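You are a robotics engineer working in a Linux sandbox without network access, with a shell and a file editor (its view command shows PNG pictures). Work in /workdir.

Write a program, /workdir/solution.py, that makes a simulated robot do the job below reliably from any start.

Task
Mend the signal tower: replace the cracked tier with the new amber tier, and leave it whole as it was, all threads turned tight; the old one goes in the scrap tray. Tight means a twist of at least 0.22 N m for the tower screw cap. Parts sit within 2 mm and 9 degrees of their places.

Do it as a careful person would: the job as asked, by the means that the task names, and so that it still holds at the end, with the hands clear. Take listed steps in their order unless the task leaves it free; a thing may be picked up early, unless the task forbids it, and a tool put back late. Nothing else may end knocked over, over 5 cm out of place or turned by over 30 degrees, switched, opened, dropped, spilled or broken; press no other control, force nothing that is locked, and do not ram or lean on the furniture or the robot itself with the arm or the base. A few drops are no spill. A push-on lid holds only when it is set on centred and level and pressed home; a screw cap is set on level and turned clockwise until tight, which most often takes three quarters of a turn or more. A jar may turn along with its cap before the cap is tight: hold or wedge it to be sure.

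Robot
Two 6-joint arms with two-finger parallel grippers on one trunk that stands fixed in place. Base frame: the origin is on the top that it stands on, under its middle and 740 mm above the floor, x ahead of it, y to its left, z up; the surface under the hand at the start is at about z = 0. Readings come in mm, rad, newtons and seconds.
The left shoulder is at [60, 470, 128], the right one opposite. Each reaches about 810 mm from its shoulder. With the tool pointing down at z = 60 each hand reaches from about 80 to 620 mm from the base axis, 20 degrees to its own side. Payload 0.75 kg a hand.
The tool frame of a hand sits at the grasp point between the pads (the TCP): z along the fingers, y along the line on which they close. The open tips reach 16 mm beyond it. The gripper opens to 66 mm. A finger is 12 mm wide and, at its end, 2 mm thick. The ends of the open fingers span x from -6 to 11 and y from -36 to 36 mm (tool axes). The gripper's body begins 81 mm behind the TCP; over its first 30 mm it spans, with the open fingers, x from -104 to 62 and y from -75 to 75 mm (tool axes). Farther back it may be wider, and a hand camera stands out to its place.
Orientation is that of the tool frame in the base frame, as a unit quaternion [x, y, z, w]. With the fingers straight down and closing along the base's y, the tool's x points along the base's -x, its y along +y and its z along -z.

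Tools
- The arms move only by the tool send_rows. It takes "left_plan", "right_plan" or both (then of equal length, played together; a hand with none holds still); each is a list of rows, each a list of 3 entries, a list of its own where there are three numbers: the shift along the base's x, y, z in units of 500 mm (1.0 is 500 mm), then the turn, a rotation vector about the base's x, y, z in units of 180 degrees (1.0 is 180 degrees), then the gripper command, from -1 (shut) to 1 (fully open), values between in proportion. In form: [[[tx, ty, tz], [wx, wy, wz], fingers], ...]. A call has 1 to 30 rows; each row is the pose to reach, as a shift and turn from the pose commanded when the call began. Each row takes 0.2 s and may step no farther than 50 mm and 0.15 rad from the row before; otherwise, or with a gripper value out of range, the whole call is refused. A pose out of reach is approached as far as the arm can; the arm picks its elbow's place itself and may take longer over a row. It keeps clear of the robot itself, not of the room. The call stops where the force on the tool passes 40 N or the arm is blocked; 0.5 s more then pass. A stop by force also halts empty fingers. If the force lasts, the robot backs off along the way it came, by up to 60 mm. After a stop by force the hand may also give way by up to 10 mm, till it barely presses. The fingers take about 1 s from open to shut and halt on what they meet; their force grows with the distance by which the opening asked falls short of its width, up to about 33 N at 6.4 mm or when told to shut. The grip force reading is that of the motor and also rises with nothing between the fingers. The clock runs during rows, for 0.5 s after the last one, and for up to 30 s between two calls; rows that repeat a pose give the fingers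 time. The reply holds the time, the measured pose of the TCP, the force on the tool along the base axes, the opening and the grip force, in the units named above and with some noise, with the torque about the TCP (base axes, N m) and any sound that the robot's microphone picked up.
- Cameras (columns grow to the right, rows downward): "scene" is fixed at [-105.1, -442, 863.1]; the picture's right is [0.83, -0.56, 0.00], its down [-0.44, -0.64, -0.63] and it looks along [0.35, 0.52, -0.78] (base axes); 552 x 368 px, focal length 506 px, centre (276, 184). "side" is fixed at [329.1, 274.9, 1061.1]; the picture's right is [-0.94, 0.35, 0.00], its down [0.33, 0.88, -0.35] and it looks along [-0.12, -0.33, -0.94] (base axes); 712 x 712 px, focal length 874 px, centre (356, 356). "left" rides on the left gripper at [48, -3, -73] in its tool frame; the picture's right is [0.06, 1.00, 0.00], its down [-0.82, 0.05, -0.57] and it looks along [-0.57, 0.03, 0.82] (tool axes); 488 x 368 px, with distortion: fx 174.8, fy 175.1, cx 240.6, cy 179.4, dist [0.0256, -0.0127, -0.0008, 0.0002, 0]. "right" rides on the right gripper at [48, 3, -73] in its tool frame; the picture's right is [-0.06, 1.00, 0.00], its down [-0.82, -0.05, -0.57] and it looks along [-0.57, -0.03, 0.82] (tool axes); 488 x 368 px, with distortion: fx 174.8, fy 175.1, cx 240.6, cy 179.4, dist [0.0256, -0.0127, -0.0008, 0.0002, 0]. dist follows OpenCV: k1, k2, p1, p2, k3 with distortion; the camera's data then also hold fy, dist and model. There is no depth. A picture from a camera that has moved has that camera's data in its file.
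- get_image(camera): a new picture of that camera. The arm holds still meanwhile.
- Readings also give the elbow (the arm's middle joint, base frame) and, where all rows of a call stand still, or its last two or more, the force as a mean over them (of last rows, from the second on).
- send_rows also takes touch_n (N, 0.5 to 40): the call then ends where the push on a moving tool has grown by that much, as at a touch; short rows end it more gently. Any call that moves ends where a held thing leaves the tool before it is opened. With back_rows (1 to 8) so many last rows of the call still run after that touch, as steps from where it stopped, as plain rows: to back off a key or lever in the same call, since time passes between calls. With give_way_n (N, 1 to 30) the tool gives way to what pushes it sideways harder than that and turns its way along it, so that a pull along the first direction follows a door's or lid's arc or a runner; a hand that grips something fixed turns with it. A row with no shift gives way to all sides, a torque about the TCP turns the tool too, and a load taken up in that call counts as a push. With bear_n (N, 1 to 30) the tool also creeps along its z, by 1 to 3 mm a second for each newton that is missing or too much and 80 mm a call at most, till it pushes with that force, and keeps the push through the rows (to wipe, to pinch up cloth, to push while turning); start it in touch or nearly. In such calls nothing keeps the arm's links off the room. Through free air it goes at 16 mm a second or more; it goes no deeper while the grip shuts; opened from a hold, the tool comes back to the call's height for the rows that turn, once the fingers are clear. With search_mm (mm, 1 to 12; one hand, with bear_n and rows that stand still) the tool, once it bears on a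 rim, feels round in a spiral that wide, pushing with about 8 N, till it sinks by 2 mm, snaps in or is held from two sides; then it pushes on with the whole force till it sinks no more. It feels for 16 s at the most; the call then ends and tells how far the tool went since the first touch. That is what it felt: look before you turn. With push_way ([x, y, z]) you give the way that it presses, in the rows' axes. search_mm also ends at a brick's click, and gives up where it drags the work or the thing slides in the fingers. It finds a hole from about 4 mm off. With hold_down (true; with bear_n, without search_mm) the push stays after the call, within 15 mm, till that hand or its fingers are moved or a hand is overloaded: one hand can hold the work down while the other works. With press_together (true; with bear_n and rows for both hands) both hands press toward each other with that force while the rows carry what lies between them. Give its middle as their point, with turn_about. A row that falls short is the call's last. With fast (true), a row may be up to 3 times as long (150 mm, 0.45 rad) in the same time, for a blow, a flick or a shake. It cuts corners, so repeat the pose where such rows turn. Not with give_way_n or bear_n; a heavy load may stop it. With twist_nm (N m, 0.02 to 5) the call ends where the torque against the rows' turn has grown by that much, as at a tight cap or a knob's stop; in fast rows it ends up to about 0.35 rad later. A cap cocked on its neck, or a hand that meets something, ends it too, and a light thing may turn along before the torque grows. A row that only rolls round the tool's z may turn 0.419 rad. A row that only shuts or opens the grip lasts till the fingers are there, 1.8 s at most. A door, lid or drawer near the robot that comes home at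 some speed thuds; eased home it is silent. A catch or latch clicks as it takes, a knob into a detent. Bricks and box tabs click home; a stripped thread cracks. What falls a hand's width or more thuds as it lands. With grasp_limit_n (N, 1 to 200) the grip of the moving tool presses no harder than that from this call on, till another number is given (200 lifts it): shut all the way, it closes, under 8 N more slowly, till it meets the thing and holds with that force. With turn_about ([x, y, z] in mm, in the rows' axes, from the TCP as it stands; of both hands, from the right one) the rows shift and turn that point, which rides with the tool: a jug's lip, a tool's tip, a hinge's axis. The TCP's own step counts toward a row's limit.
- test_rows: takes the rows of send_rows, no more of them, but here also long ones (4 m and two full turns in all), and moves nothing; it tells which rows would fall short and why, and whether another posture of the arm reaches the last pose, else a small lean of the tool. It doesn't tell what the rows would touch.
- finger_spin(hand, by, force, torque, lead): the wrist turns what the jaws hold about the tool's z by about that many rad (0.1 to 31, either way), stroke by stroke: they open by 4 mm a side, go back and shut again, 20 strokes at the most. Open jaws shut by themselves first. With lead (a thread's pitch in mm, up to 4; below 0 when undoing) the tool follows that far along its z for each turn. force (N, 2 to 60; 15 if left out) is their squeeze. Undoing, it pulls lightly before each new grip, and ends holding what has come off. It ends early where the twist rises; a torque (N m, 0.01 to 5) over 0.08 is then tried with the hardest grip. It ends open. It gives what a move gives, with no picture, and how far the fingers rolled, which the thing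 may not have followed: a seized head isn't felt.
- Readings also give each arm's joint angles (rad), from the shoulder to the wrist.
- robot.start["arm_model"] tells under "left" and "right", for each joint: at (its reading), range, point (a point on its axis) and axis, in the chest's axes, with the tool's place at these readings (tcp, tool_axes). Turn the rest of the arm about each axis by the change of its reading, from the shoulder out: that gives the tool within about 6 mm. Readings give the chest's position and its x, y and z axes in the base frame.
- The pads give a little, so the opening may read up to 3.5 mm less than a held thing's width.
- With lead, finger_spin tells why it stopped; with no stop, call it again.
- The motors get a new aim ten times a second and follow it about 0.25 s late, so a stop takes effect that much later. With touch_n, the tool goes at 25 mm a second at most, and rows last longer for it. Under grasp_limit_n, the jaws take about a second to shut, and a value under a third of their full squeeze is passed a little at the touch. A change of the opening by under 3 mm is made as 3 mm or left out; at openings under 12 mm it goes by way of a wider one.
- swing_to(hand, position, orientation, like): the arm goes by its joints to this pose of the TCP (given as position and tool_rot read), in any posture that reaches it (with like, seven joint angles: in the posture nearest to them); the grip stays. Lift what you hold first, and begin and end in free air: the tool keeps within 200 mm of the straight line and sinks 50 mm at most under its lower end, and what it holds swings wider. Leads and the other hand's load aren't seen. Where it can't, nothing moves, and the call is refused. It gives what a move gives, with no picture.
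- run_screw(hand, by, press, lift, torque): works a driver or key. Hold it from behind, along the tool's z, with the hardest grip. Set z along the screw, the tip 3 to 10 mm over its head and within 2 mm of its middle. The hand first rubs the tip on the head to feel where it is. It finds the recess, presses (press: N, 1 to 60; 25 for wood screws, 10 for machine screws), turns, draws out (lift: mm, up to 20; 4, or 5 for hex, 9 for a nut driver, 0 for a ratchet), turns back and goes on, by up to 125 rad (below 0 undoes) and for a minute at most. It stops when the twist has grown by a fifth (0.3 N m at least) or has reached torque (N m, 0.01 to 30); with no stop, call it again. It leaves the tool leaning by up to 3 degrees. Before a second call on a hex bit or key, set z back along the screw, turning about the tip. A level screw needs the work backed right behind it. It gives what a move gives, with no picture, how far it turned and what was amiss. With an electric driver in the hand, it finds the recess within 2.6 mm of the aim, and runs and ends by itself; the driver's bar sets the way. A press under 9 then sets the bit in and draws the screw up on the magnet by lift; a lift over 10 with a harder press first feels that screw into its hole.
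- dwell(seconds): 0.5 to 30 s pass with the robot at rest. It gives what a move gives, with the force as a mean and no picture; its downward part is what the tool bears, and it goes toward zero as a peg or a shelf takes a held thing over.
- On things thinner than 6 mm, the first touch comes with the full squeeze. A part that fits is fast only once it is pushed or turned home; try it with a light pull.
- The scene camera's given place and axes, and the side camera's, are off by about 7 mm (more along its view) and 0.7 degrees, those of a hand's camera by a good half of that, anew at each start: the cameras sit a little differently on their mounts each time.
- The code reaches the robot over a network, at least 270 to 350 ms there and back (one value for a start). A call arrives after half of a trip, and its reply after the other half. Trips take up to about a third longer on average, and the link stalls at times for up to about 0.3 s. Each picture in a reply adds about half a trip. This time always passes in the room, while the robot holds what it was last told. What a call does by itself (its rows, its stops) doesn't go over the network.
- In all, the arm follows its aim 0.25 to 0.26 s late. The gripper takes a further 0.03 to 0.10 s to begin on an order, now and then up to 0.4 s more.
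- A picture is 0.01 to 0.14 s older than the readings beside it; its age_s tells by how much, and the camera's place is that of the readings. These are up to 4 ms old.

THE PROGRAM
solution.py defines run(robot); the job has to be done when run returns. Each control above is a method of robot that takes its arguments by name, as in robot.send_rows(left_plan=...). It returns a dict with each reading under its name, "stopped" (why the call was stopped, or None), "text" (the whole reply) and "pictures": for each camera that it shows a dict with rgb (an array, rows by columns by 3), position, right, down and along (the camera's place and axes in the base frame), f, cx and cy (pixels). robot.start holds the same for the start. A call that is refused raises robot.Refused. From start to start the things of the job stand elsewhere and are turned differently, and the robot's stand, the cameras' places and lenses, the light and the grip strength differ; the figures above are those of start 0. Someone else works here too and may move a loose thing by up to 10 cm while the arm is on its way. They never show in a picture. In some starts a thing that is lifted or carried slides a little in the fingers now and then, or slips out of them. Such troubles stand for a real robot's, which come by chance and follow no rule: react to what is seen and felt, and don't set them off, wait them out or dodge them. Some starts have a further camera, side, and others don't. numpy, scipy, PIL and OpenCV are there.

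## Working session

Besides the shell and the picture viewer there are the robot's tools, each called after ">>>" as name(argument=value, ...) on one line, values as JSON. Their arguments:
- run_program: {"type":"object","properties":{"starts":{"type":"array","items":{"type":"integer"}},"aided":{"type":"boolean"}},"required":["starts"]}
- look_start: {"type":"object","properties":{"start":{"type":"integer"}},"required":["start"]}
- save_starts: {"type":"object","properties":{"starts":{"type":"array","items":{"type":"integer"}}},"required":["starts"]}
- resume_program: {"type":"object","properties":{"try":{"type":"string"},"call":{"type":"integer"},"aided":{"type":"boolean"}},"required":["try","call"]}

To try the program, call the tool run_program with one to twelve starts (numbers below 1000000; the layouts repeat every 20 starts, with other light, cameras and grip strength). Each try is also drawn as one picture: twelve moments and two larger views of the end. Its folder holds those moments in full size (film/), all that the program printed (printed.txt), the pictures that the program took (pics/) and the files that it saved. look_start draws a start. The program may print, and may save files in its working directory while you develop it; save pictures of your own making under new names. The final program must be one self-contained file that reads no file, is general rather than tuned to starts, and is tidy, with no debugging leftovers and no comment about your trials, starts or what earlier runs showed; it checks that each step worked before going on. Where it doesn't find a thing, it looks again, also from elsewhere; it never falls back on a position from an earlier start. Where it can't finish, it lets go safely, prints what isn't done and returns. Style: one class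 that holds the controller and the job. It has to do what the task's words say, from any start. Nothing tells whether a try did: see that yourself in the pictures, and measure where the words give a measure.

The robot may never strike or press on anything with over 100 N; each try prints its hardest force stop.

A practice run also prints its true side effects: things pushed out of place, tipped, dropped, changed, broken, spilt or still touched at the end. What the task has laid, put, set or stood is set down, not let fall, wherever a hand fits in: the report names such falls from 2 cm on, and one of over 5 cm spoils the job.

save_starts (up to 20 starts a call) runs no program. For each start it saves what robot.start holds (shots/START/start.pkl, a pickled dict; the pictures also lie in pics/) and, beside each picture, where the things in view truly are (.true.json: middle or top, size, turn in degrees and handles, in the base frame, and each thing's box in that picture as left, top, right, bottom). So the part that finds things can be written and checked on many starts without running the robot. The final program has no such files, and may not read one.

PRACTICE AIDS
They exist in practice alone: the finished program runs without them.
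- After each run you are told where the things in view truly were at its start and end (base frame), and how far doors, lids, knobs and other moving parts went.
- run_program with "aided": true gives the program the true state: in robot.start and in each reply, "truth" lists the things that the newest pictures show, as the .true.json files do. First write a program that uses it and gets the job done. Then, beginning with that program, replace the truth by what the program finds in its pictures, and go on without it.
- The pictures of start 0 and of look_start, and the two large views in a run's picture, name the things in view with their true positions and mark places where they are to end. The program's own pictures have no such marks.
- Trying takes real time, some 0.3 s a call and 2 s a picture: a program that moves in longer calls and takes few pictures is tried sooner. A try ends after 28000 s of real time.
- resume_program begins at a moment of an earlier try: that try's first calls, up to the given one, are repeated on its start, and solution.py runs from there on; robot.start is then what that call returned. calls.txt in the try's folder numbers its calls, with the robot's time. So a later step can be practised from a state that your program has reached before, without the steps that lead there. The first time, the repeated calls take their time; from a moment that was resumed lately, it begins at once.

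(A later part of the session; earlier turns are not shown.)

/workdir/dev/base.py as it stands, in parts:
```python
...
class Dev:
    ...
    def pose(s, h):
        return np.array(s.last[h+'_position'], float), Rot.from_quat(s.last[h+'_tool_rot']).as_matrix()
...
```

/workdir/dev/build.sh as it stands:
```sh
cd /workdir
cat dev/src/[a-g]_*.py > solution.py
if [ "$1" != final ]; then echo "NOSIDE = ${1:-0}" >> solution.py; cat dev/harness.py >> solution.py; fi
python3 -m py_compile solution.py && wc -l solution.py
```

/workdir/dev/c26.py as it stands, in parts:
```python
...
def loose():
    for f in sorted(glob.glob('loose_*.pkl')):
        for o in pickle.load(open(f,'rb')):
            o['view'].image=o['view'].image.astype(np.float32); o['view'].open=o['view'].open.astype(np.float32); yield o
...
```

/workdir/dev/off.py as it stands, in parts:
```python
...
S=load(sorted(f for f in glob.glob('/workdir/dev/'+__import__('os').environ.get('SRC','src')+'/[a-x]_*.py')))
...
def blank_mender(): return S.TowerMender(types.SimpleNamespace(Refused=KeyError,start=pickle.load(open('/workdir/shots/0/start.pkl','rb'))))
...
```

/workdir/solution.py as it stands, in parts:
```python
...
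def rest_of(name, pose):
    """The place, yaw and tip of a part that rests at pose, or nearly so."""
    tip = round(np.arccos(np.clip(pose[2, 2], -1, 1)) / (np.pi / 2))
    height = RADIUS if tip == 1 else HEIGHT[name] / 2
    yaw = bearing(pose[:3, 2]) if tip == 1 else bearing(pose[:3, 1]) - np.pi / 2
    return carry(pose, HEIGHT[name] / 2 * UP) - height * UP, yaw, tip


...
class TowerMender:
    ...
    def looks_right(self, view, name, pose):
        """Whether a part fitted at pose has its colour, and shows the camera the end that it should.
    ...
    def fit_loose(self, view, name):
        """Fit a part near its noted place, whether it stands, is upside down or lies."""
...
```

View /workdir/dev/a.png

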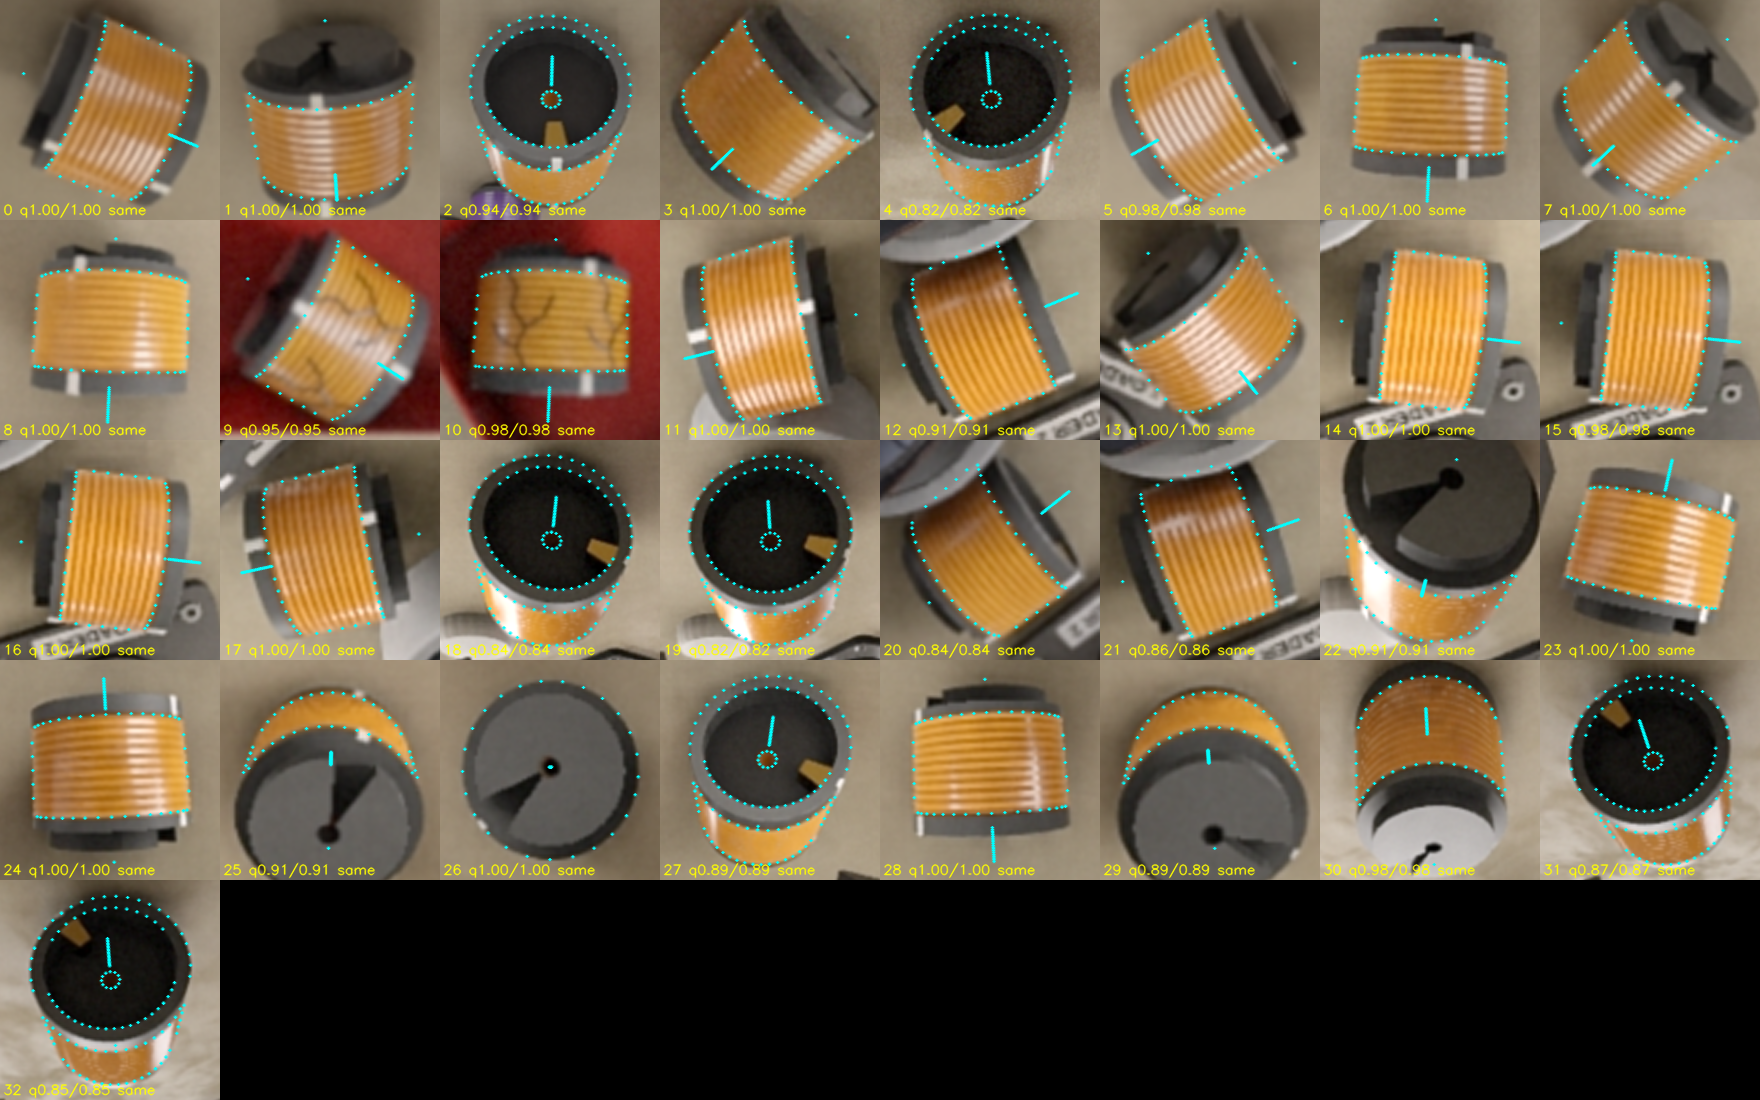

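```bash
cd /workdir/dev && cat > c27.py <<'EOF'
from c26 import *
m=blank_mender(); m.stack=['green']
for o in loose():
    if o['name']=='cap' or S.rest_of(o['name'],o['pose'])[2]==0:
        m.poses[o['name']]=o['prior']; f=m.fit_loose(o['view'],o['name'])
        print(o['run'],o['call'],o['name'],S.rest_of(o['name'],f.pose)[2],f.pose[:3,3].round(),round(f.quality,2),m.looks_right(o['view'],o['name'],f.pose))
EOF
(SRC=src_032 python3 c27.py > /tmp/b.txt & python3 c27.py > /tmp/a.txt; wait); wc -l /tmp/a.txt; diff /tmp/a.txt /tmp/b.txt && echo same
cd .. && bash dev/build.sh final && diff dev/final_032.py solution.py; awk 'length>120' solution.py; python3 -m pyflakes solution.py 2>/dev/null; md5sum solution.py; cp -r dev/src dev/src_036
```

```text
38 /tmp/a.txt
4c4
< 025_start0 231 cap 1 [ 146. -172.   21.] 0.86 True
---
> 025_start0 231 cap 1 [ 160. -181.   25.] 0.89 True
1662 solution.py
55a56,57
> HAND_BOXES = np.array([[(-30, -77, -111), (30, 77, -81)], [(-110, -25, -140), (0, 25, -81)],
>                        [(30, -20, -95), (70, 20, -58)], [(-40, -40, -210), (40, 40, -111)]], float)
214c216
<             command=None, parked=False, fingers=1.0, held=None, grip=None, rest=None, drag=0.0)
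---
>             command=None, parked=False, fingers=1.0, held=None, grip=None, width=None, rest=None, drag=0.0)
350c352
<         if arm.held and (self.reading(arm, "grip_width") < 44 or "left the tool" in (stopped or "")):
---
>         if arm.held and (self.reading(arm, "grip_width") < arm.width - 9 or "left the tool" in (stopped or "")):
774,775c776,777
<         if abs(eye[2]) - HEIGHT[name] / 2 < 0.25 * np.hypot(eye[0], eye[1]):
<             return True
---
>         if abs(eye[2]) - HEIGHT[name] / 2 < 0.4 * np.hypot(eye[0], eye[1]):
>             return name == "cap" or self.collars_fit(view, pose, middle + half * np.linspace(-0.7, 0.7, 15))
783c785,792
<         return np.median(light) > -1.1
---
>         return np.median(light) > -1.1 or self.key_yaw(view, pose @ frame(-PITCH * UP)) is None
> 
>     def collars_fit(self, view, pose, angles):
>         """Whether a tier seen from its side has the narrower of its two grey collars at its foot."""
>         heights = (BAND[0] - 1.8, BAND[0] - 5, BAND[1] + 1.8, BAND[1] + 5)
>         points = carry(pose, np.array([circle(RADIUS, z, angles) for z in heights]))
>         light = self.sample(self.tints(view)[2], self.project(view, points))
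>         return np.median(np.abs(light[0] - light[1])) > np.median(np.abs(light[2] - light[3]))
1150,1153c1159,1169
<         if not at_tower:
<             off_axis = np.hypot(x - self.tower[0, 3], y - self.tower[1, 3])
<             gaps += [np.maximum(off_axis - RADIUS, z - self.stack_top()), np.maximum(off_axis - 4, z - ROD_TOP)]
<         return np.min(gaps, axis=(0, -1))
---
>         if at_tower:
>             return np.min(gaps, axis=(0, -1))
>         off_axis = np.hypot(x - self.tower[0, 3], y - self.tower[1, 3])
>         gaps += [np.maximum(off_axis - RADIUS, z - self.stack_top()), np.maximum(off_axis - 4, z - ROD_TOP)]
>         return np.minimum(np.min(gaps, axis=(0, -1)), self.rod_clearance(tools))
> 
>     def rod_clearance(self, tools):
>         """The distance between the hand's body and the rod, which is thin enough to pass between its points."""
>         rod = self.tower[:3, 3] + np.arange(ROD_TOP, self.seat("amber"), -15)[:, None] * UP
>         rod = (rod - tools[..., None, :3, 3]) @ tools[..., :3, :3]
>         return np.min([np.linalg.norm(rod - np.clip(rod, *box), axis=-1) for box in HAND_BOXES], axis=(0, -1)) - 4
1215a1232,1240
>     def endwise_grasps(self, name, room):
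>         """The easiest few grasps of a lying part by its two ends, in its own frame; askew only if need be."""
>         angles = itertools.product((90, -90), range(-18, 19, 6), range(-48, 49, 6), (-10, 0, 10))
>         tools = [pointing_down(RADIUS * UP, facing + skew, slant) @ frame((-3, 0, -22), turn([sway, 0, 0]))
>                  for facing, skew, slant, sway in np.radians(list(angles))]
>         grasps = np.linalg.inv(resting(name, np.zeros(3), 0, 1)) @ tools
>         costs = self.efforts(room, name, self.poses[name] @ grasps).min(0) + 30 * (1 - np.abs(grasps[:, 2, 1]))
>         return grasps[np.argsort(costs)[:4]]
> 
1252a1278
>         One that has rolled against something is first taken by its ends and laid down in the open.
1266a1293,1294
>         if tip == 1:
>             grasps = np.concatenate([grasps, self.endwise_grasps(name, room)])
1307a1336,1344
>     def inspect_from_above(self, name):
>         """Measure a part that no hand fits round, as it is thought to rest, from a little higher up."""
>         tools = upright(rest_of(name, self.poses[name])[0] + 60 * UP, 0) @ self.grasps(name)
>         costs = self.efforts(self.map_room(name), name, tools)
>         if np.isfinite(costs.min()):
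>             side, yaw, lean = self.cheapest(costs)
>             self.attempt = tools[yaw, lean]
>             self.inspect(self.arms[HANDS[side]], name, np.linalg.inv(self.poses[name]) @ self.attempt)
> 
1326c1363
<         if not 48 < self.reading(arm, "grip_width") < 57:
---
>         if not arm.width - 5 < self.reading(arm, "grip_width") < 2 * RADIUS + 4:
1332a1370
>         arm.width = HEIGHT[name] if abs(grasp[2, 1]) > 0.5 else 2 * RADIUS
1531c1569,1574
<             plan, before = self.plan(name, target), self.poses[name]
---
>             try:
>                 plan = self.plan(name, target)
>             except RuntimeError:
>                 self.inspect_from_above(name)
>                 plan = self.plan(name, target)
>             before = self.poses[name]
1535c1578,1579
<             if np.linalg.norm(change[:3]) < 12 and np.linalg.norm(change[3:]) < 10 * DEG:
---
>             room_left = self.clearance(self.map_room(name), self.poses[name] @ plan.grasp, name in self.stack)
>             if np.linalg.norm(change[:3]) < 12 and np.linalg.norm(change[3:]) < 10 * DEG and room_left > 3:
8edebc41dc2507e9912b387be263c87c  solution.py
```

```bash
cd /workdir/dev && sed -i 's|if abs(eye\[2\]) - HEIGHT\[name\] / 2 < 0.4 \* np.hypot|if abs(eye[2]) - HEIGHT[name] / 2 < (0.25 if name == "cap" else 0.4) * np.hypot|' src/d_cam.py && python3 c27.py > /tmp/a.txt; diff /tmp/a.txt /tmp/b.txt && echo same
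cd .. && bash dev/build.sh final && awk 'length>120' solution.py; md5sum solution.py; cp dev/src/* dev/src_036/; cp solution.py dev/final_036.py
```

```text
same
1662 solution.py
d83f8d1a26dc7af9adbcc795a8222058  solution.py
```

>>> run_program(starts=[20140,21262,22385,23406,24527,25651,26773,27894,28908,29023,30149,31277])

```text
start 20140: the program ran to its end; ended at 742 s after 368 calls; force stops 0; side effects: none; picture: runs/036_start20140/film.png
truly, at the start (base frame, mm): green tier middle [220.0, -50.0, 65.0], turned -90.0 degrees; amber tier middle [101.0, -24.0, 23.0], turned 144.0 degrees; red tier middle [220.0, -50.0, 145.0], turned -90.0 degrees; tower screw cap middle [220.0, -50.0, 177.0], turned -90.0 degrees; cracked tier middle [220.0, -50.0, 105.0], turned -90.0 degrees; scrap top [270.0, 190.0, 4.0], turned -87.0 degrees; scrap tray middle [270.0, 190.0, 20.0], turned -87.0 degrees; purple tier middle [330.0, -275.0, 23.0], turned -20.0 degrees; signal tower leaflet middle [551.0, 72.0, 133.0], turned -74.0 degrees; blue tier middle [260.0, -350.0, 23.0], turned -120.0 degrees
truly, at the end (base frame, mm): green tier middle [220.0, -50.0, 65.0], turned -90.0 degrees; amber tier middle [220.0, -50.0, 105.0], turned -90.0 degrees; red tier middle [220.0, -50.0, 145.0], turned -90.0 degrees; tower screw cap middle [220.0, -50.0, 177.0], turned 96.0 degrees; cracked tier middle [274.0, 184.0, 27.0], turned -25.0 degrees; scrap top [270.0, 190.0, 4.0], turned -87.0 degrees; blue tier middle [260.0, -350.0, 23.0], turned -120.0 degrees; purple tier middle [330.0, -275.0, 23.0], turned -20.0 degrees; scrap tray middle [270.0, 190.0, 20.0], turned -87.0 degrees
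Trying again: the cap part is not where it was.
The tower is mended, its cap is tight and the cracked tier is in the scrap tray.

start 21262: the program ran to its end; ended at 744 s after 369 calls; force stops 0; side effects: none; picture: runs/036_start21262/film.png
truly, at the start (base frame, mm): green tier middle [170.0, -50.0, 65.0], turned -90.0 degrees; amber tier middle [173.0, -144.0, 23.0], turned 23.0 degrees; red tier middle [170.0, -50.0, 145.0], turned -90.0 degrees; tower screw cap middle [170.0, -50.0, 177.0], turned -90.0 degrees; cracked tier middle [170.0, -50.0, 105.0], turned -90.0 degrees; scrap top [220.0, 190.0, 4.0], turned -87.0 degrees; purple tier middle [280.0, -275.0, 23.0], turned -20.0 degrees; signal tower leaflet middle [494.0, 107.0, 133.0], turned -106.0 degrees; scrap tray middle [220.0, 190.0, 20.0], turned -87.0 degrees; blue tier middle [210.0, -350.0, 23.0], turned -120.0 degrees
truly, at the end (base frame, mm): green tier middle [170.0, -50.0, 65.0], turned -90.0 degrees; amber tier middle [170.0, -50.0, 105.0], turned -90.0 degrees; red tier middle [170.0, -50.0, 145.0], turned -90.0 degrees; tower screw cap middle [170.0, -50.0, 177.0], turned -126.0 degrees; cracked tier middle [219.0, 183.0, 27.0], turned -24.0 degrees; scrap top [220.0, 190.0, 4.0], turned -87.0 degrees; blue tier middle [210.0, -350.0, 23.0], turned -120.0 degrees; purple tier middle [280.0, -275.0, 23.0], turned -20.0 degrees; scrap tray middle [220.0, 190.0, 20.0], turned -87.0 degrees; signal tower leaflet middle [494.0, 107.0, 133.0], turned -106.0 degrees
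The tower is mended, its cap is tight and the cracked tier is in the scrap tray.

start 22385: the program ran to its end; ended at 748 s after 367 calls; force stops 0; side effects: none; picture: runs/036_start22385/film.png
truly, at the start (base frame, mm): green tier middle [320.0, 50.0, 65.0], turned -90.0 degrees; amber tier middle [169.0, 21.0, 23.0], turned 158.0 degrees; red tier middle [320.0, 50.0, 145.0], turned -90.0 degrees; tower screw cap middle [320.0, 50.0, 177.0], turned -90.0 degrees; cracked tier middle [320.0, 50.0, 105.0], turned -90.0 degrees; scrap top [370.0, 290.0, 4.0], turned -87.0 degrees; scrap tray middle [370.0, 290.0, 20.0], turned -87.0 degrees; blue tier middle [360.0, -250.0, 23.0], turned -120.0 degrees; signal tower leaflet middle [610.0, 254.0, 133.0], turned -97.0 degrees; purple tier middle [430.0, -175.0, 23.0], turned -20.0 degrees
truly, at the end (base frame, mm): green tier middle [320.0, 50.0, 65.0], turned -90.0 degrees; amber tier middle [320.0, 50.0, 105.0], turned -90.0 degrees; red tier middle [320.0, 50.0, 145.0], turned -90.0 degrees; tower screw cap middle [320.0, 50.0, 177.0], turned -64.0 degrees; cracked tier middle [381.0, 285.0, 27.0], turned 21.0 degrees; scrap top [370.0, 290.0, 4.0], turned -87.0 degrees; blue tier middle [360.0, -250.0, 23.0], turned -120.0 degrees; scrap tray middle [370.0, 290.0, 20.0], turned -87.0 degrees; purple tier middle [430.0, -175.0, 23.0], turned -20.0 degrees
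The tower is mended, its cap is tight and the cracked tier is in the scrap tray.

start 23406: the program ran to its end; ended at 745 s after 365 calls; force stops 0; side effects: none; picture: runs/036_start23406/film.png
truly, at the start (base frame, mm): green tier middle [270.0, -50.0, 65.0], turned -90.0 degrees; amber tier middle [142.0, -156.0, 23.0], turned -87.0 degrees; red tier middle [270.0, -50.0, 145.0], turned -90.0 degrees; tower screw cap middle [270.0, -50.0, 177.0], turned -90.0 degrees; cracked tier middle [270.0, -50.0, 105.0], turned -90.0 degrees; scrap top [320.0, 190.0, 4.0], turned -87.0 degrees; purple tier middle [380.0, -275.0, 23.0], turned -20.0 degrees; blue tier middle [310.0, -350.0, 23.0], turned -120.0 degrees; scrap tray middle [320.0, 190.0, 20.0], turned -87.0 degrees
truly, at the end (base frame, mm): green tier middle [270.0, -50.0, 65.0], turned -90.0 degrees; amber tier middle [270.0, -50.0, 105.0], turned -90.0 degrees; red tier middle [270.0, -50.0, 145.0], turned -90.0 degrees; tower screw cap middle [270.0, -50.0, 177.0], turned -143.0 degrees; cracked tier middle [328.0, 183.0, 27.0], turned 0.0 degrees; scrap top [320.0, 190.0, 4.0], turned -87.0 degrees; blue tier middle [310.0, -350.0, 23.0], turned -120.0 degrees; purple tier middle [380.0, -275.0, 23.0], turned -20.0 degrees; scrap tray middle [320.0, 190.0, 20.0], turned -87.0 degrees; signal tower leaflet middle [552.0, 148.0, 133.0], turned -81.0 degrees
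The tower is mended, its cap is tight and the cracked tier is in the scrap tray.

start 24527: the program ran to its end; ended at 732 s after 344 calls; force stops 0; side effects: none; picture: runs/036_start24527/film.png
truly, at the start (base frame, mm): green tier middle [220.0, 100.0, 65.0], turned -90.0 degrees; amber tier middle [110.0, 74.0, 23.0], turned 57.0 degrees; red tier middle [220.0, 100.0, 145.0], turned -90.0 degrees; tower screw cap middle [220.0, 100.0, 177.0], turned -90.0 degrees; cracked tier middle [220.0, 100.0, 105.0], turned -90.0 degrees; scrap top [270.0, 340.0, 4.0], turned -87.0 degrees; scrap tray middle [270.0, 340.0, 20.0], turned -87.0 degrees; signal tower leaflet middle [478.0, 300.0, 133.0], turned -84.0 degrees; blue tier middle [260.0, -200.0, 23.0], turned -120.0 degrees
truly, at the end (base frame, mm): green tier middle [220.0, 100.0, 65.0], turned -90.0 degrees; amber tier middle [220.0, 100.0, 105.0], turned -90.0 degrees; red tier middle [220.0, 100.0, 145.0], turned -90.0 degrees; tower screw cap middle [220.0, 100.0, 177.0], turned -86.0 degrees; cracked tier middle [278.0, 338.0, 27.0], turned 30.0 degrees; scrap top [270.0, 340.0, 4.0], turned -87.0 degrees; scrap tray middle [270.0, 340.0, 20.0], turned -87.0 degrees; blue tier middle [260.0, -200.0, 23.0], turned -120.0 degrees; signal tower leaflet middle [478.0, 300.0, 133.0], turned -84.0 degrees; purple tier middle [330.0, -125.0, 23.0], turned -20.0 degrees
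The tower is mended, its cap is tight and the cracked tier is in the scrap tray.

start 25651: the program ran to its end; ended at 766 s after 358 calls; force stops 0; side effects: none; picture: runs/036_start25651/film.png
truly, at the start (base frame, mm): green tier middle [170.0, -50.0, 65.0], turned -90.0 degrees; amber tier middle [235.0, -185.0, 23.0], turned 103.0 degrees; red tier middle [170.0, -50.0, 145.0], turned -90.0 degrees; tower screw cap middle [170.0, -50.0, 177.0], turned -90.0 degrees; cracked tier middle [170.0, -50.0, 105.0], turned -90.0 degrees; scrap top [220.0, 190.0, 4.0], turned -87.0 degrees; purple tier middle [280.0, -275.0, 23.0], turned -20.0 degrees; blue tier middle [210.0, -350.0, 23.0], turned -120.0 degrees; signal tower leaflet middle [449.0, 218.0, 133.0], turned -89.0 degrees; scrap tray middle [220.0, 190.0, 20.0], turned -87.0 degrees
truly, at the end (base frame, mm): green tier middle [170.0, -50.0, 65.0], turned -90.0 degrees; amber tier middle [170.0, -50.0, 105.0], turned -90.0 degrees; red tier middle [170.0, -50.0, 145.0], turned -90.0 degrees; tower screw cap middle [170.0, -50.0, 177.0], turned -125.0 degrees; cracked tier middle [219.0, 182.0, 27.0], turned -24.0 degrees; scrap top [220.0, 190.0, 4.0], turned -87.0 degrees; blue tier middle [210.0, -350.0, 23.0], turned -120.0 degrees; purple tier middle [280.0, -275.0, 23.0], turned -20.0 degrees; signal tower leaflet middle [449.0, 218.0, 133.0], turned -89.0 degrees; scrap tray middle [220.0, 190.0, 20.0], turned -87.0 degrees
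The tower is mended, its cap is tight and the cracked tier is in the scrap tray.

start 26773: the program ran to its end; ended at 764 s after 367 calls; force stops 0; side effects: none; picture: runs/036_start26773/film.png
truly, at the start (base frame, mm): green tier middle [220.0, -100.0, 65.0], turned -90.0 degrees; amber tier middle [135.0, -85.0, 23.0], turned 142.0 degrees; red tier middle [220.0, -100.0, 145.0], turned -90.0 degrees; tower screw cap middle [220.0, -100.0, 177.0], turned -90.0 degrees; cracked tier middle [220.0, -100.0, 105.0], turned -90.0 degrees; scrap top [270.0, 140.0, 4.0], turned -87.0 degrees; purple tier middle [330.0, -325.0, 23.0], turned -20.0 degrees; blue tier middle [260.0, -400.0, 23.0], turned -120.0 degrees
truly, at the end (base frame, mm): green tier middle [220.0, -100.0, 65.0], turned -90.0 degrees; amber tier middle [220.0, -100.0, 105.0], turned -90.0 degrees; red tier middle [220.0, -100.0, 145.0], turned -90.0 degrees; tower screw cap middle [220.0, -100.0, 177.0], turned -68.0 degrees; cracked tier middle [277.0, 137.0, 27.0], turned -8.0 degrees; scrap top [270.0, 140.0, 4.0], turned -87.0 degrees; blue tier middle [260.0, -400.0, 23.0], turned -120.0 degrees; purple tier middle [330.0, -325.0, 23.0], turned -20.0 degrees; scrap tray middle [270.0, 140.0, 20.0], turned -87.0 degrees
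Trying again: the amber part is not where it was.
The tower is mended, its cap is tight and the cracked tier is in the scrap tray.

start 27894: the program ran to its end; ended at 728 s after 360 calls; force stops 0; side effects: none; picture: runs/036_start27894/film.png
truly, at the start (base frame, mm): green tier middle [320.0, 50.0, 65.0], turned -90.0 degrees; amber tier middle [126.0, -66.0, 23.0], turned -124.0 degrees; red tier middle [320.0, 50.0, 145.0], turned -90.0 degrees; tower screw cap middle [320.0, 50.0, 177.0], turned -90.0 degrees; cracked tier middle [320.0, 50.0, 105.0], turned -90.0 degrees; scrap top [370.0, 290.0, 4.0], turned -87.0 degrees; scrap tray middle [370.0, 290.0, 20.0], turned -87.0 degrees; signal tower leaflet middle [590.0, 265.0, 133.0], turned -85.0 degrees; blue tier middle [360.0, -250.0, 23.0], turned -120.0 degrees; purple tier middle [430.0, -175.0, 23.0], turned -20.0 degrees
truly, at the end (base frame, mm): green tier middle [320.0, 50.0, 65.0], turned -90.0 degrees; amber tier middle [320.0, 50.0, 105.0], turned -89.0 degrees; red tier middle [320.0, 50.0, 145.0], turned -90.0 degrees; tower screw cap middle [320.0, 50.0, 177.0], turned -73.0 degrees; cracked tier middle [378.0, 287.0, 27.0], turned 16.0 degrees; scrap top [370.0, 290.0, 4.0], turned -87.0 degrees; blue tier middle [360.0, -250.0, 23.0], turned -120.0 degrees; scrap tray middle [370.0, 290.0, 20.0], turned -87.0 degrees; purple tier middle [430.0, -175.0, 23.0], turned -20.0 degrees; signal tower leaflet middle [590.0, 265.0, 133.0], turned -85.0 degrees
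The tower is mended, its cap is tight and the cracked tier is in the scrap tray.

start 28908: the program ran to its end; ended at 850 s after 395 calls; force stops 0; side effects: none; picture: runs/036_start28908/film.png
truly, at the start (base frame, mm): green tier middle [170.0, 0.0, 65.0], turned -90.0 degrees; amber tier middle [96.0, -84.0, 23.0], turned 91.0 degrees; red tier middle [170.0, 0.0, 145.0], turned -90.0 degrees; tower screw cap middle [170.0, 0.0, 177.0], turned -90.0 degrees; cracked tier middle [170.0, 0.0, 105.0], turned -90.0 degrees; scrap top [220.0, 240.0, 4.0], turned -87.0 degrees; signal tower leaflet middle [471.0, 309.0, 133.0], turned -86.0 degrees; scrap tray middle [220.0, 240.0, 20.0], turned -87.0 degrees; blue tier middle [210.0, -300.0, 23.0], turned -120.0 degrees; purple tier middle [280.0, -225.0, 23.0], turned -20.0 degrees
truly, at the end (base frame, mm): green tier middle [170.0, 0.0, 65.0], turned -90.0 degrees; amber tier middle [170.0, 0.0, 105.0], turned -90.0 degrees; red tier middle [170.0, 0.0, 145.0], turned -90.0 degrees; tower screw cap middle [170.0, 0.0, 177.0], turned -26.0 degrees; cracked tier middle [218.0, 234.0, 27.0], turned 50.0 degrees; scrap top [220.0, 240.0, 4.0], turned -87.0 degrees; blue tier middle [210.0, -300.0, 23.0], turned -120.0 degrees; purple tier middle [280.0, -225.0, 23.0], turned -20.0 degrees; scrap tray middle [220.0, 240.0, 20.0], turned -87.0 degrees; signal tower leaflet middle [471.0, 309.0, 133.0], turned -86.0 degrees
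Trying again: the amber part slipped out of the fingers.
Trying again: the fingers did not close on the cap part.
The tower is mended, its cap is tight and the cracked tier is in the scrap tray.

start 29023: the program ran to its end; ended at 737 s after 346 calls; force stops 0; side effects: none; picture: runs/036_start29023/film.png
truly, at the start (base frame, mm): green tier middle [120.0, -50.0, 65.0], turned -90.0 degrees; amber tier middle [247.0, -53.0, 23.0], turned -155.0 degrees; red tier middle [120.0, -50.0, 145.0], turned -90.0 degrees; tower screw cap middle [120.0, -50.0, 177.0], turned -90.0 degrees; cracked tier middle [120.0, -50.0, 105.0], turned -90.0 degrees; scrap top [170.0, 190.0, 4.0], turned -87.0 degrees; signal tower leaflet middle [415.0, 193.0, 133.0], turned -92.0 degrees; scrap tray middle [170.0, 190.0, 20.0], turned -87.0 degrees; purple tier middle [230.0, -275.0, 23.0], turned -20.0 degrees; blue tier middle [160.0, -350.0, 23.0], turned -120.0 degrees
truly, at the end (base frame, mm): green tier middle [120.0, -50.0, 65.0], turned -90.0 degrees; amber tier middle [120.0, -50.0, 105.0], turned -90.0 degrees; red tier middle [120.0, -50.0, 145.0], turned -90.0 degrees; tower screw cap middle [120.0, -50.0, 177.0], turned -83.0 degrees; cracked tier middle [168.0, 183.0, 27.0], turned -10.0 degrees; scrap top [170.0, 190.0, 4.0], turned -87.0 degrees; blue tier middle [160.0, -350.0, 23.0], turned -120.0 degrees; purple tier middle [230.0, -275.0, 23.0], turned -20.0 degrees; signal tower leaflet middle [415.0, 193.0, 133.0], turned -92.0 degrees; scrap tray middle [170.0, 190.0, 20.0], turned -87.0 degrees
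Trying again: the red part is not where it was.
The tower is mended, its cap is tight and the cracked tier is in the scrap tray.

start 30149: the program ran to its end; ended at 1190 s after 590 calls; force stops 0; side effects: none; picture: runs/036_start30149/film.png
truly, at the start (base frame, mm): green tier middle [320.0, 0.0, 65.0], turned -90.0 degrees; amber tier middle [360.0, -128.0, 23.0], turned 73.0 degrees; red tier middle [320.0, 0.0, 145.0], turned -90.0 degrees; tower screw cap middle [320.0, 0.0, 177.0], turned -90.0 degrees; cracked tier middle [320.0, 0.0, 105.0], turned -90.0 degrees; scrap top [370.0, 240.0, 4.0], turned -87.0 degrees; blue tier middle [360.0, -300.0, 23.0], turned -120.0 degrees; scrap tray middle [370.0, 240.0, 20.0], turned -87.0 degrees; purple tier middle [430.0, -225.0, 23.0], turned -20.0 degrees
truly, at the end (base frame, mm): green tier middle [320.0, 0.0, 65.0], turned -90.0 degrees; amber tier middle [320.0, 0.0, 105.0], turned -90.0 degrees; red tier middle [320.0, 0.0, 145.0], turned -90.0 degrees; tower screw cap middle [320.0, 0.0, 177.0], turned 150.0 degrees; cracked tier middle [379.0, 234.0, 27.0], turned -39.0 degrees; scrap top [370.0, 240.0, 4.0], turned -87.0 degrees; blue tier middle [364.0, -308.0, 23.0], turned -121.0 degrees; scrap tray middle [370.0, 240.0, 20.0], turned -87.0 degrees; purple tier middle [430.0, -225.0, 23.0], turned -20.0 degrees
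Trying again: the amber part slipped out of the fingers.
Trying again: the amber part slipped out of the fingers.
The tower is mended, its cap is tight and the cracked tier is in the scrap tray.

start 31277: the program ran to its end; ended at 711 s after 345 calls; force stops 0; side effects: none; picture: runs/036_start31277/film.png
truly, at the start (base frame, mm): green tier middle [170.0, 50.0, 65.0], turned -90.0 degrees; amber tier middle [151.0, -153.0, 23.0], turned -38.0 degrees; red tier middle [170.0, 50.0, 145.0], turned -90.0 degrees; tower screw cap middle [170.0, 50.0, 177.0], turned -90.0 degrees; cracked tier middle [170.0, 50.0, 105.0], turned -90.0 degrees; scrap top [220.0, 290.0, 4.0], turned -87.0 degrees; signal tower leaflet middle [502.0, 223.0, 133.0], turned -92.0 degrees; scrap tray middle [220.0, 290.0, 20.0], turned -87.0 degrees; blue tier middle [210.0, -250.0, 23.0], turned -120.0 degrees; purple tier middle [280.0, -175.0, 23.0], turned -20.0 degrees
truly, at the end (base frame, mm): green tier middle [170.0, 50.0, 65.0], turned -90.0 degrees; amber tier middle [170.0, 50.0, 105.0], turned -89.0 degrees; red tier middle [170.0, 50.0, 145.0], turned -89.0 degrees; tower screw cap middle [170.0, 50.0, 177.0], turned -63.0 degrees; cracked tier middle [218.0, 281.0, 27.0], turned 50.0 degrees; scrap top [220.0, 290.0, 4.0], turned -87.0 degrees; blue tier middle [210.0, -250.0, 23.0], turned -120.0 degrees; scrap tray middle [220.0, 290.0, 20.0], turned -87.0 degrees; purple tier middle [280.0, -175.0, 23.0], turned -20.0 degrees; signal tower leaflet middle [502.0, 223.0, 133.0], turned -92.0 degrees
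The tower is mended, its cap is tight and the cracked tier is in the scrap tray.
```

```bash
cd /workdir && md5sum solution.py runs/036_start30149/solution.py && grep -c "^class " solution.py; grep -n -E "open\(|pickle|truth|imwrite|NOSIDE" solution.py; ls runs/036_start30149/film; python3 - <<'EOF'
import cv2,glob,numpy as np
ims=[]
for d in sorted(glob.glob('runs/036_start*')):
    im=cv2.imread(d+'/film.png')[400:600,970:1270]; im=cv2.resize(im,(450,300),interpolation=cv2.INTER_CUBIC)
    cv2.putText(im,d.split('start')[1],(360,290),0,.7,(0,255,255),2); ims.append(im)
cv2.imwrite('dev/a.png',np.vstack([np.hstack(ims[i:i+4]) for i in (0,4,8)]))
fs=sorted(glob.glob('runs/036_start30149/pics/*_scene.png')); print([f.split('/')[-1] for f in fs])
ims=[]
for f in fs[-12:]:
    im=cv2.imread(f); cv2.putText(im,f.split('/')[-1][:3],(5,25),0,.8,(0,255,255),2); ims.append(im)
if ims:
    while len(ims)%3: ims.append(ims[0]*0)
    cv2.imwrite('dev/b.png',np.vstack([np.hstack(ims[i:i+3]) for i in range(0,len(ims),3)]))
else:
    cv2.imwrite('dev/b.png',cv2.imread('runs/036_start30149/film.png'))
EOF
```

```text
d83f8d1a26dc7af9adbcc795a8222058  solution.py
d83f8d1a26dc7af9adbcc795a8222058  runs/036_start30149/solution.py
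1
00_0s.png
01_50s.png
02_95s.png
03_162s.png
04_257s.png
05_382s.png
06_481s.png
07_621s.png
08_732s.png
09_876s.png
10_1062s.png
11_1190s.png
['000_scene.png', '003_scene.png', '037_scene.png', '177_scene.png', '213_scene.png', '253_scene.png', '279_scene.png', '333_scene.png', '379_scene.png', '403_scene.png', '457_scene.png', '504_scene.png', '643_scene.png']
```

View /workdir/dev/a.png

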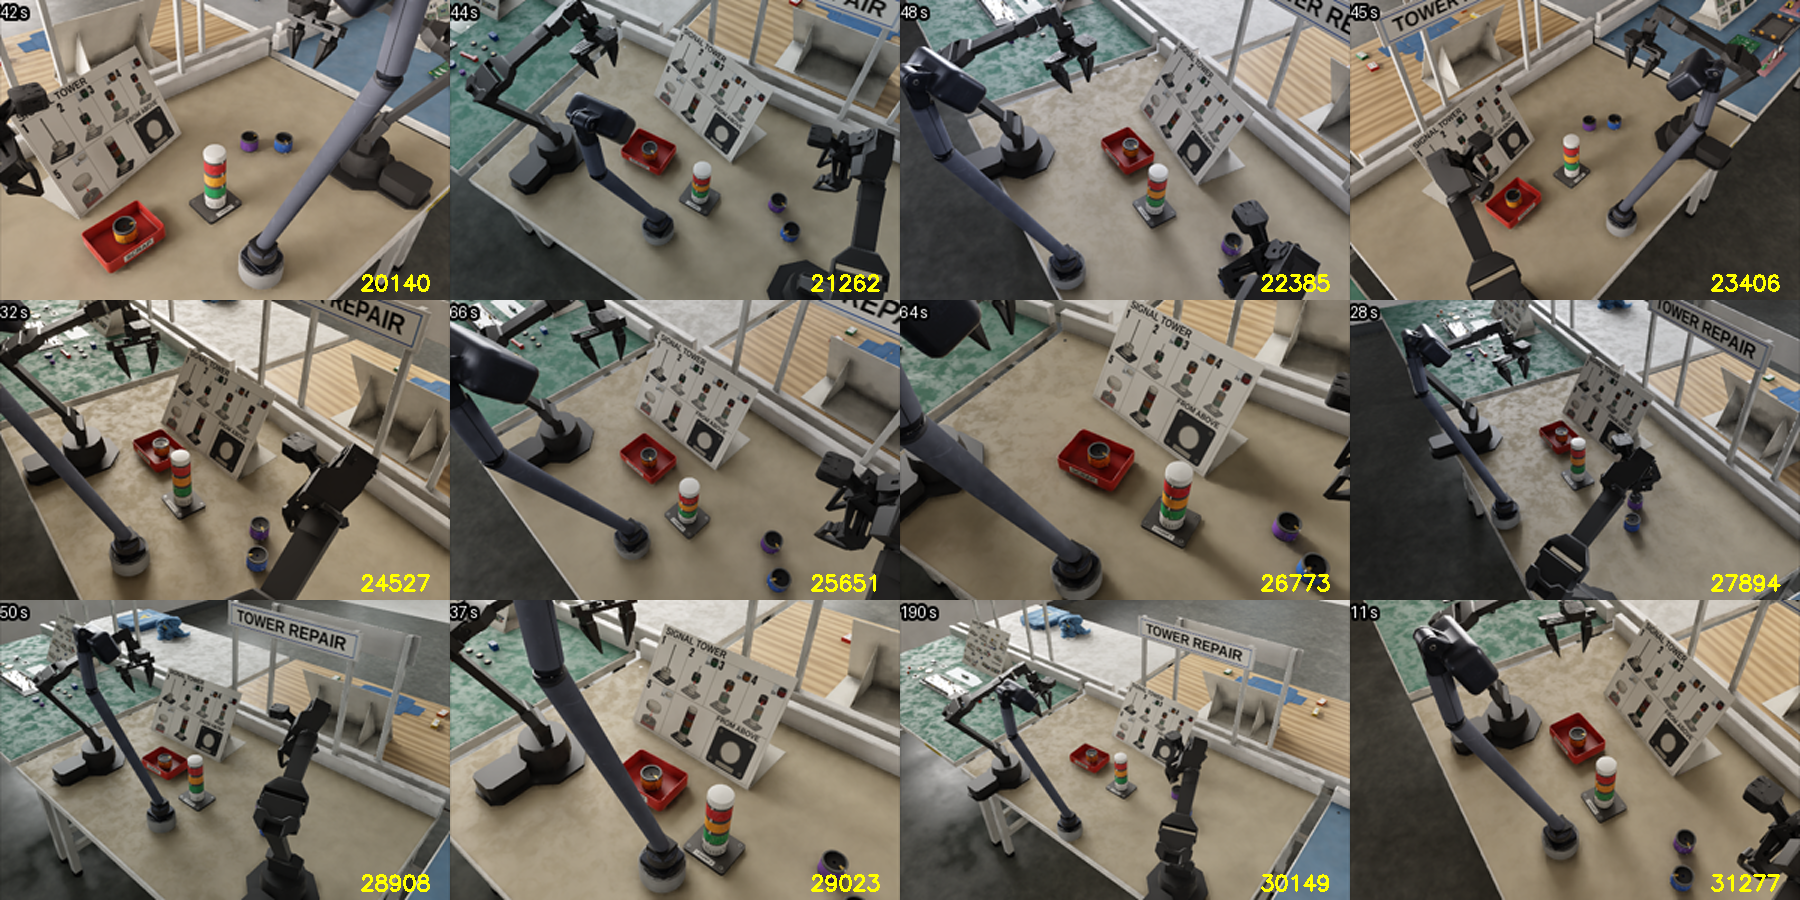

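View /workdir/dev/b.png

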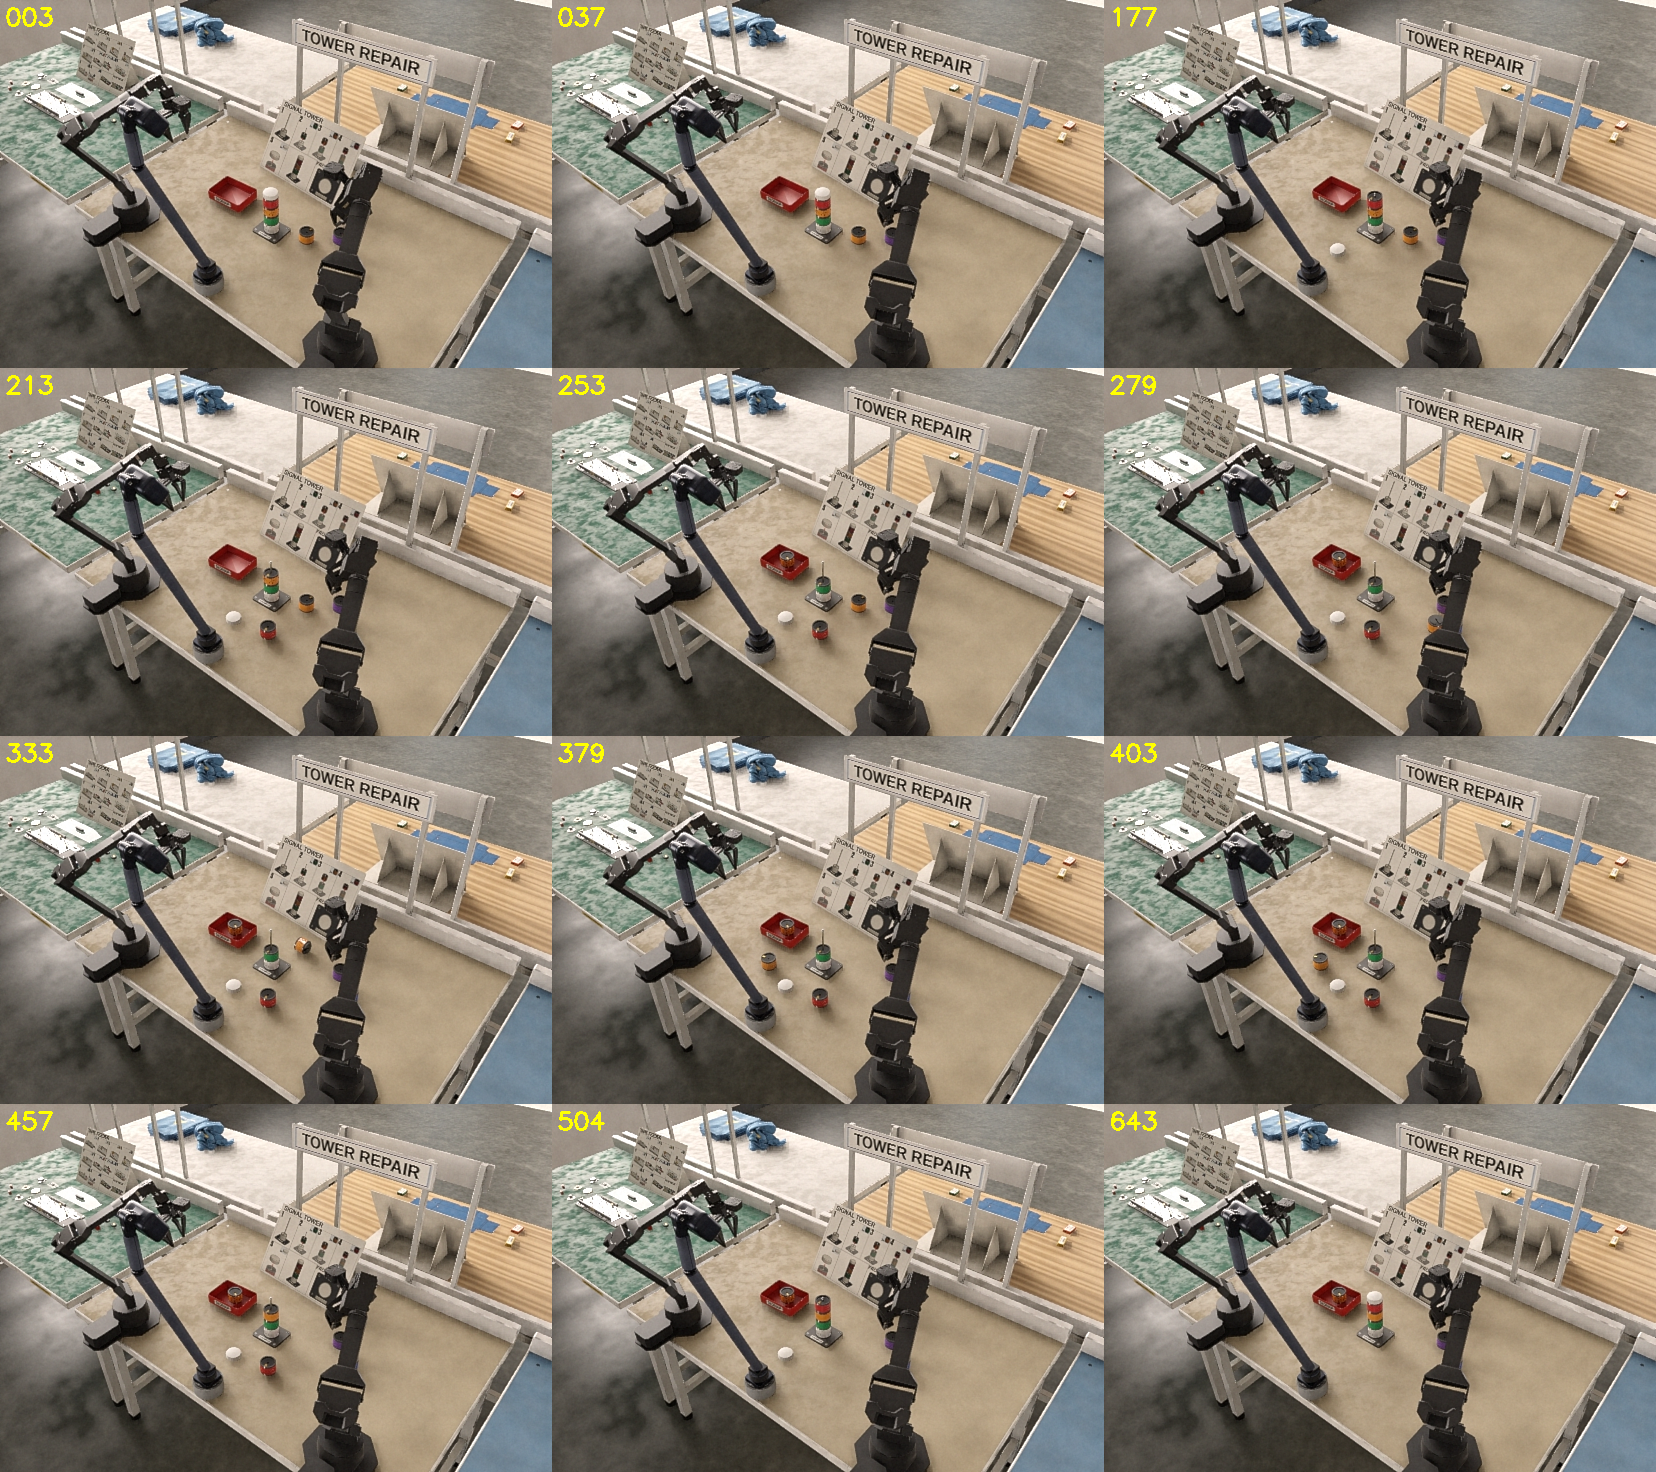

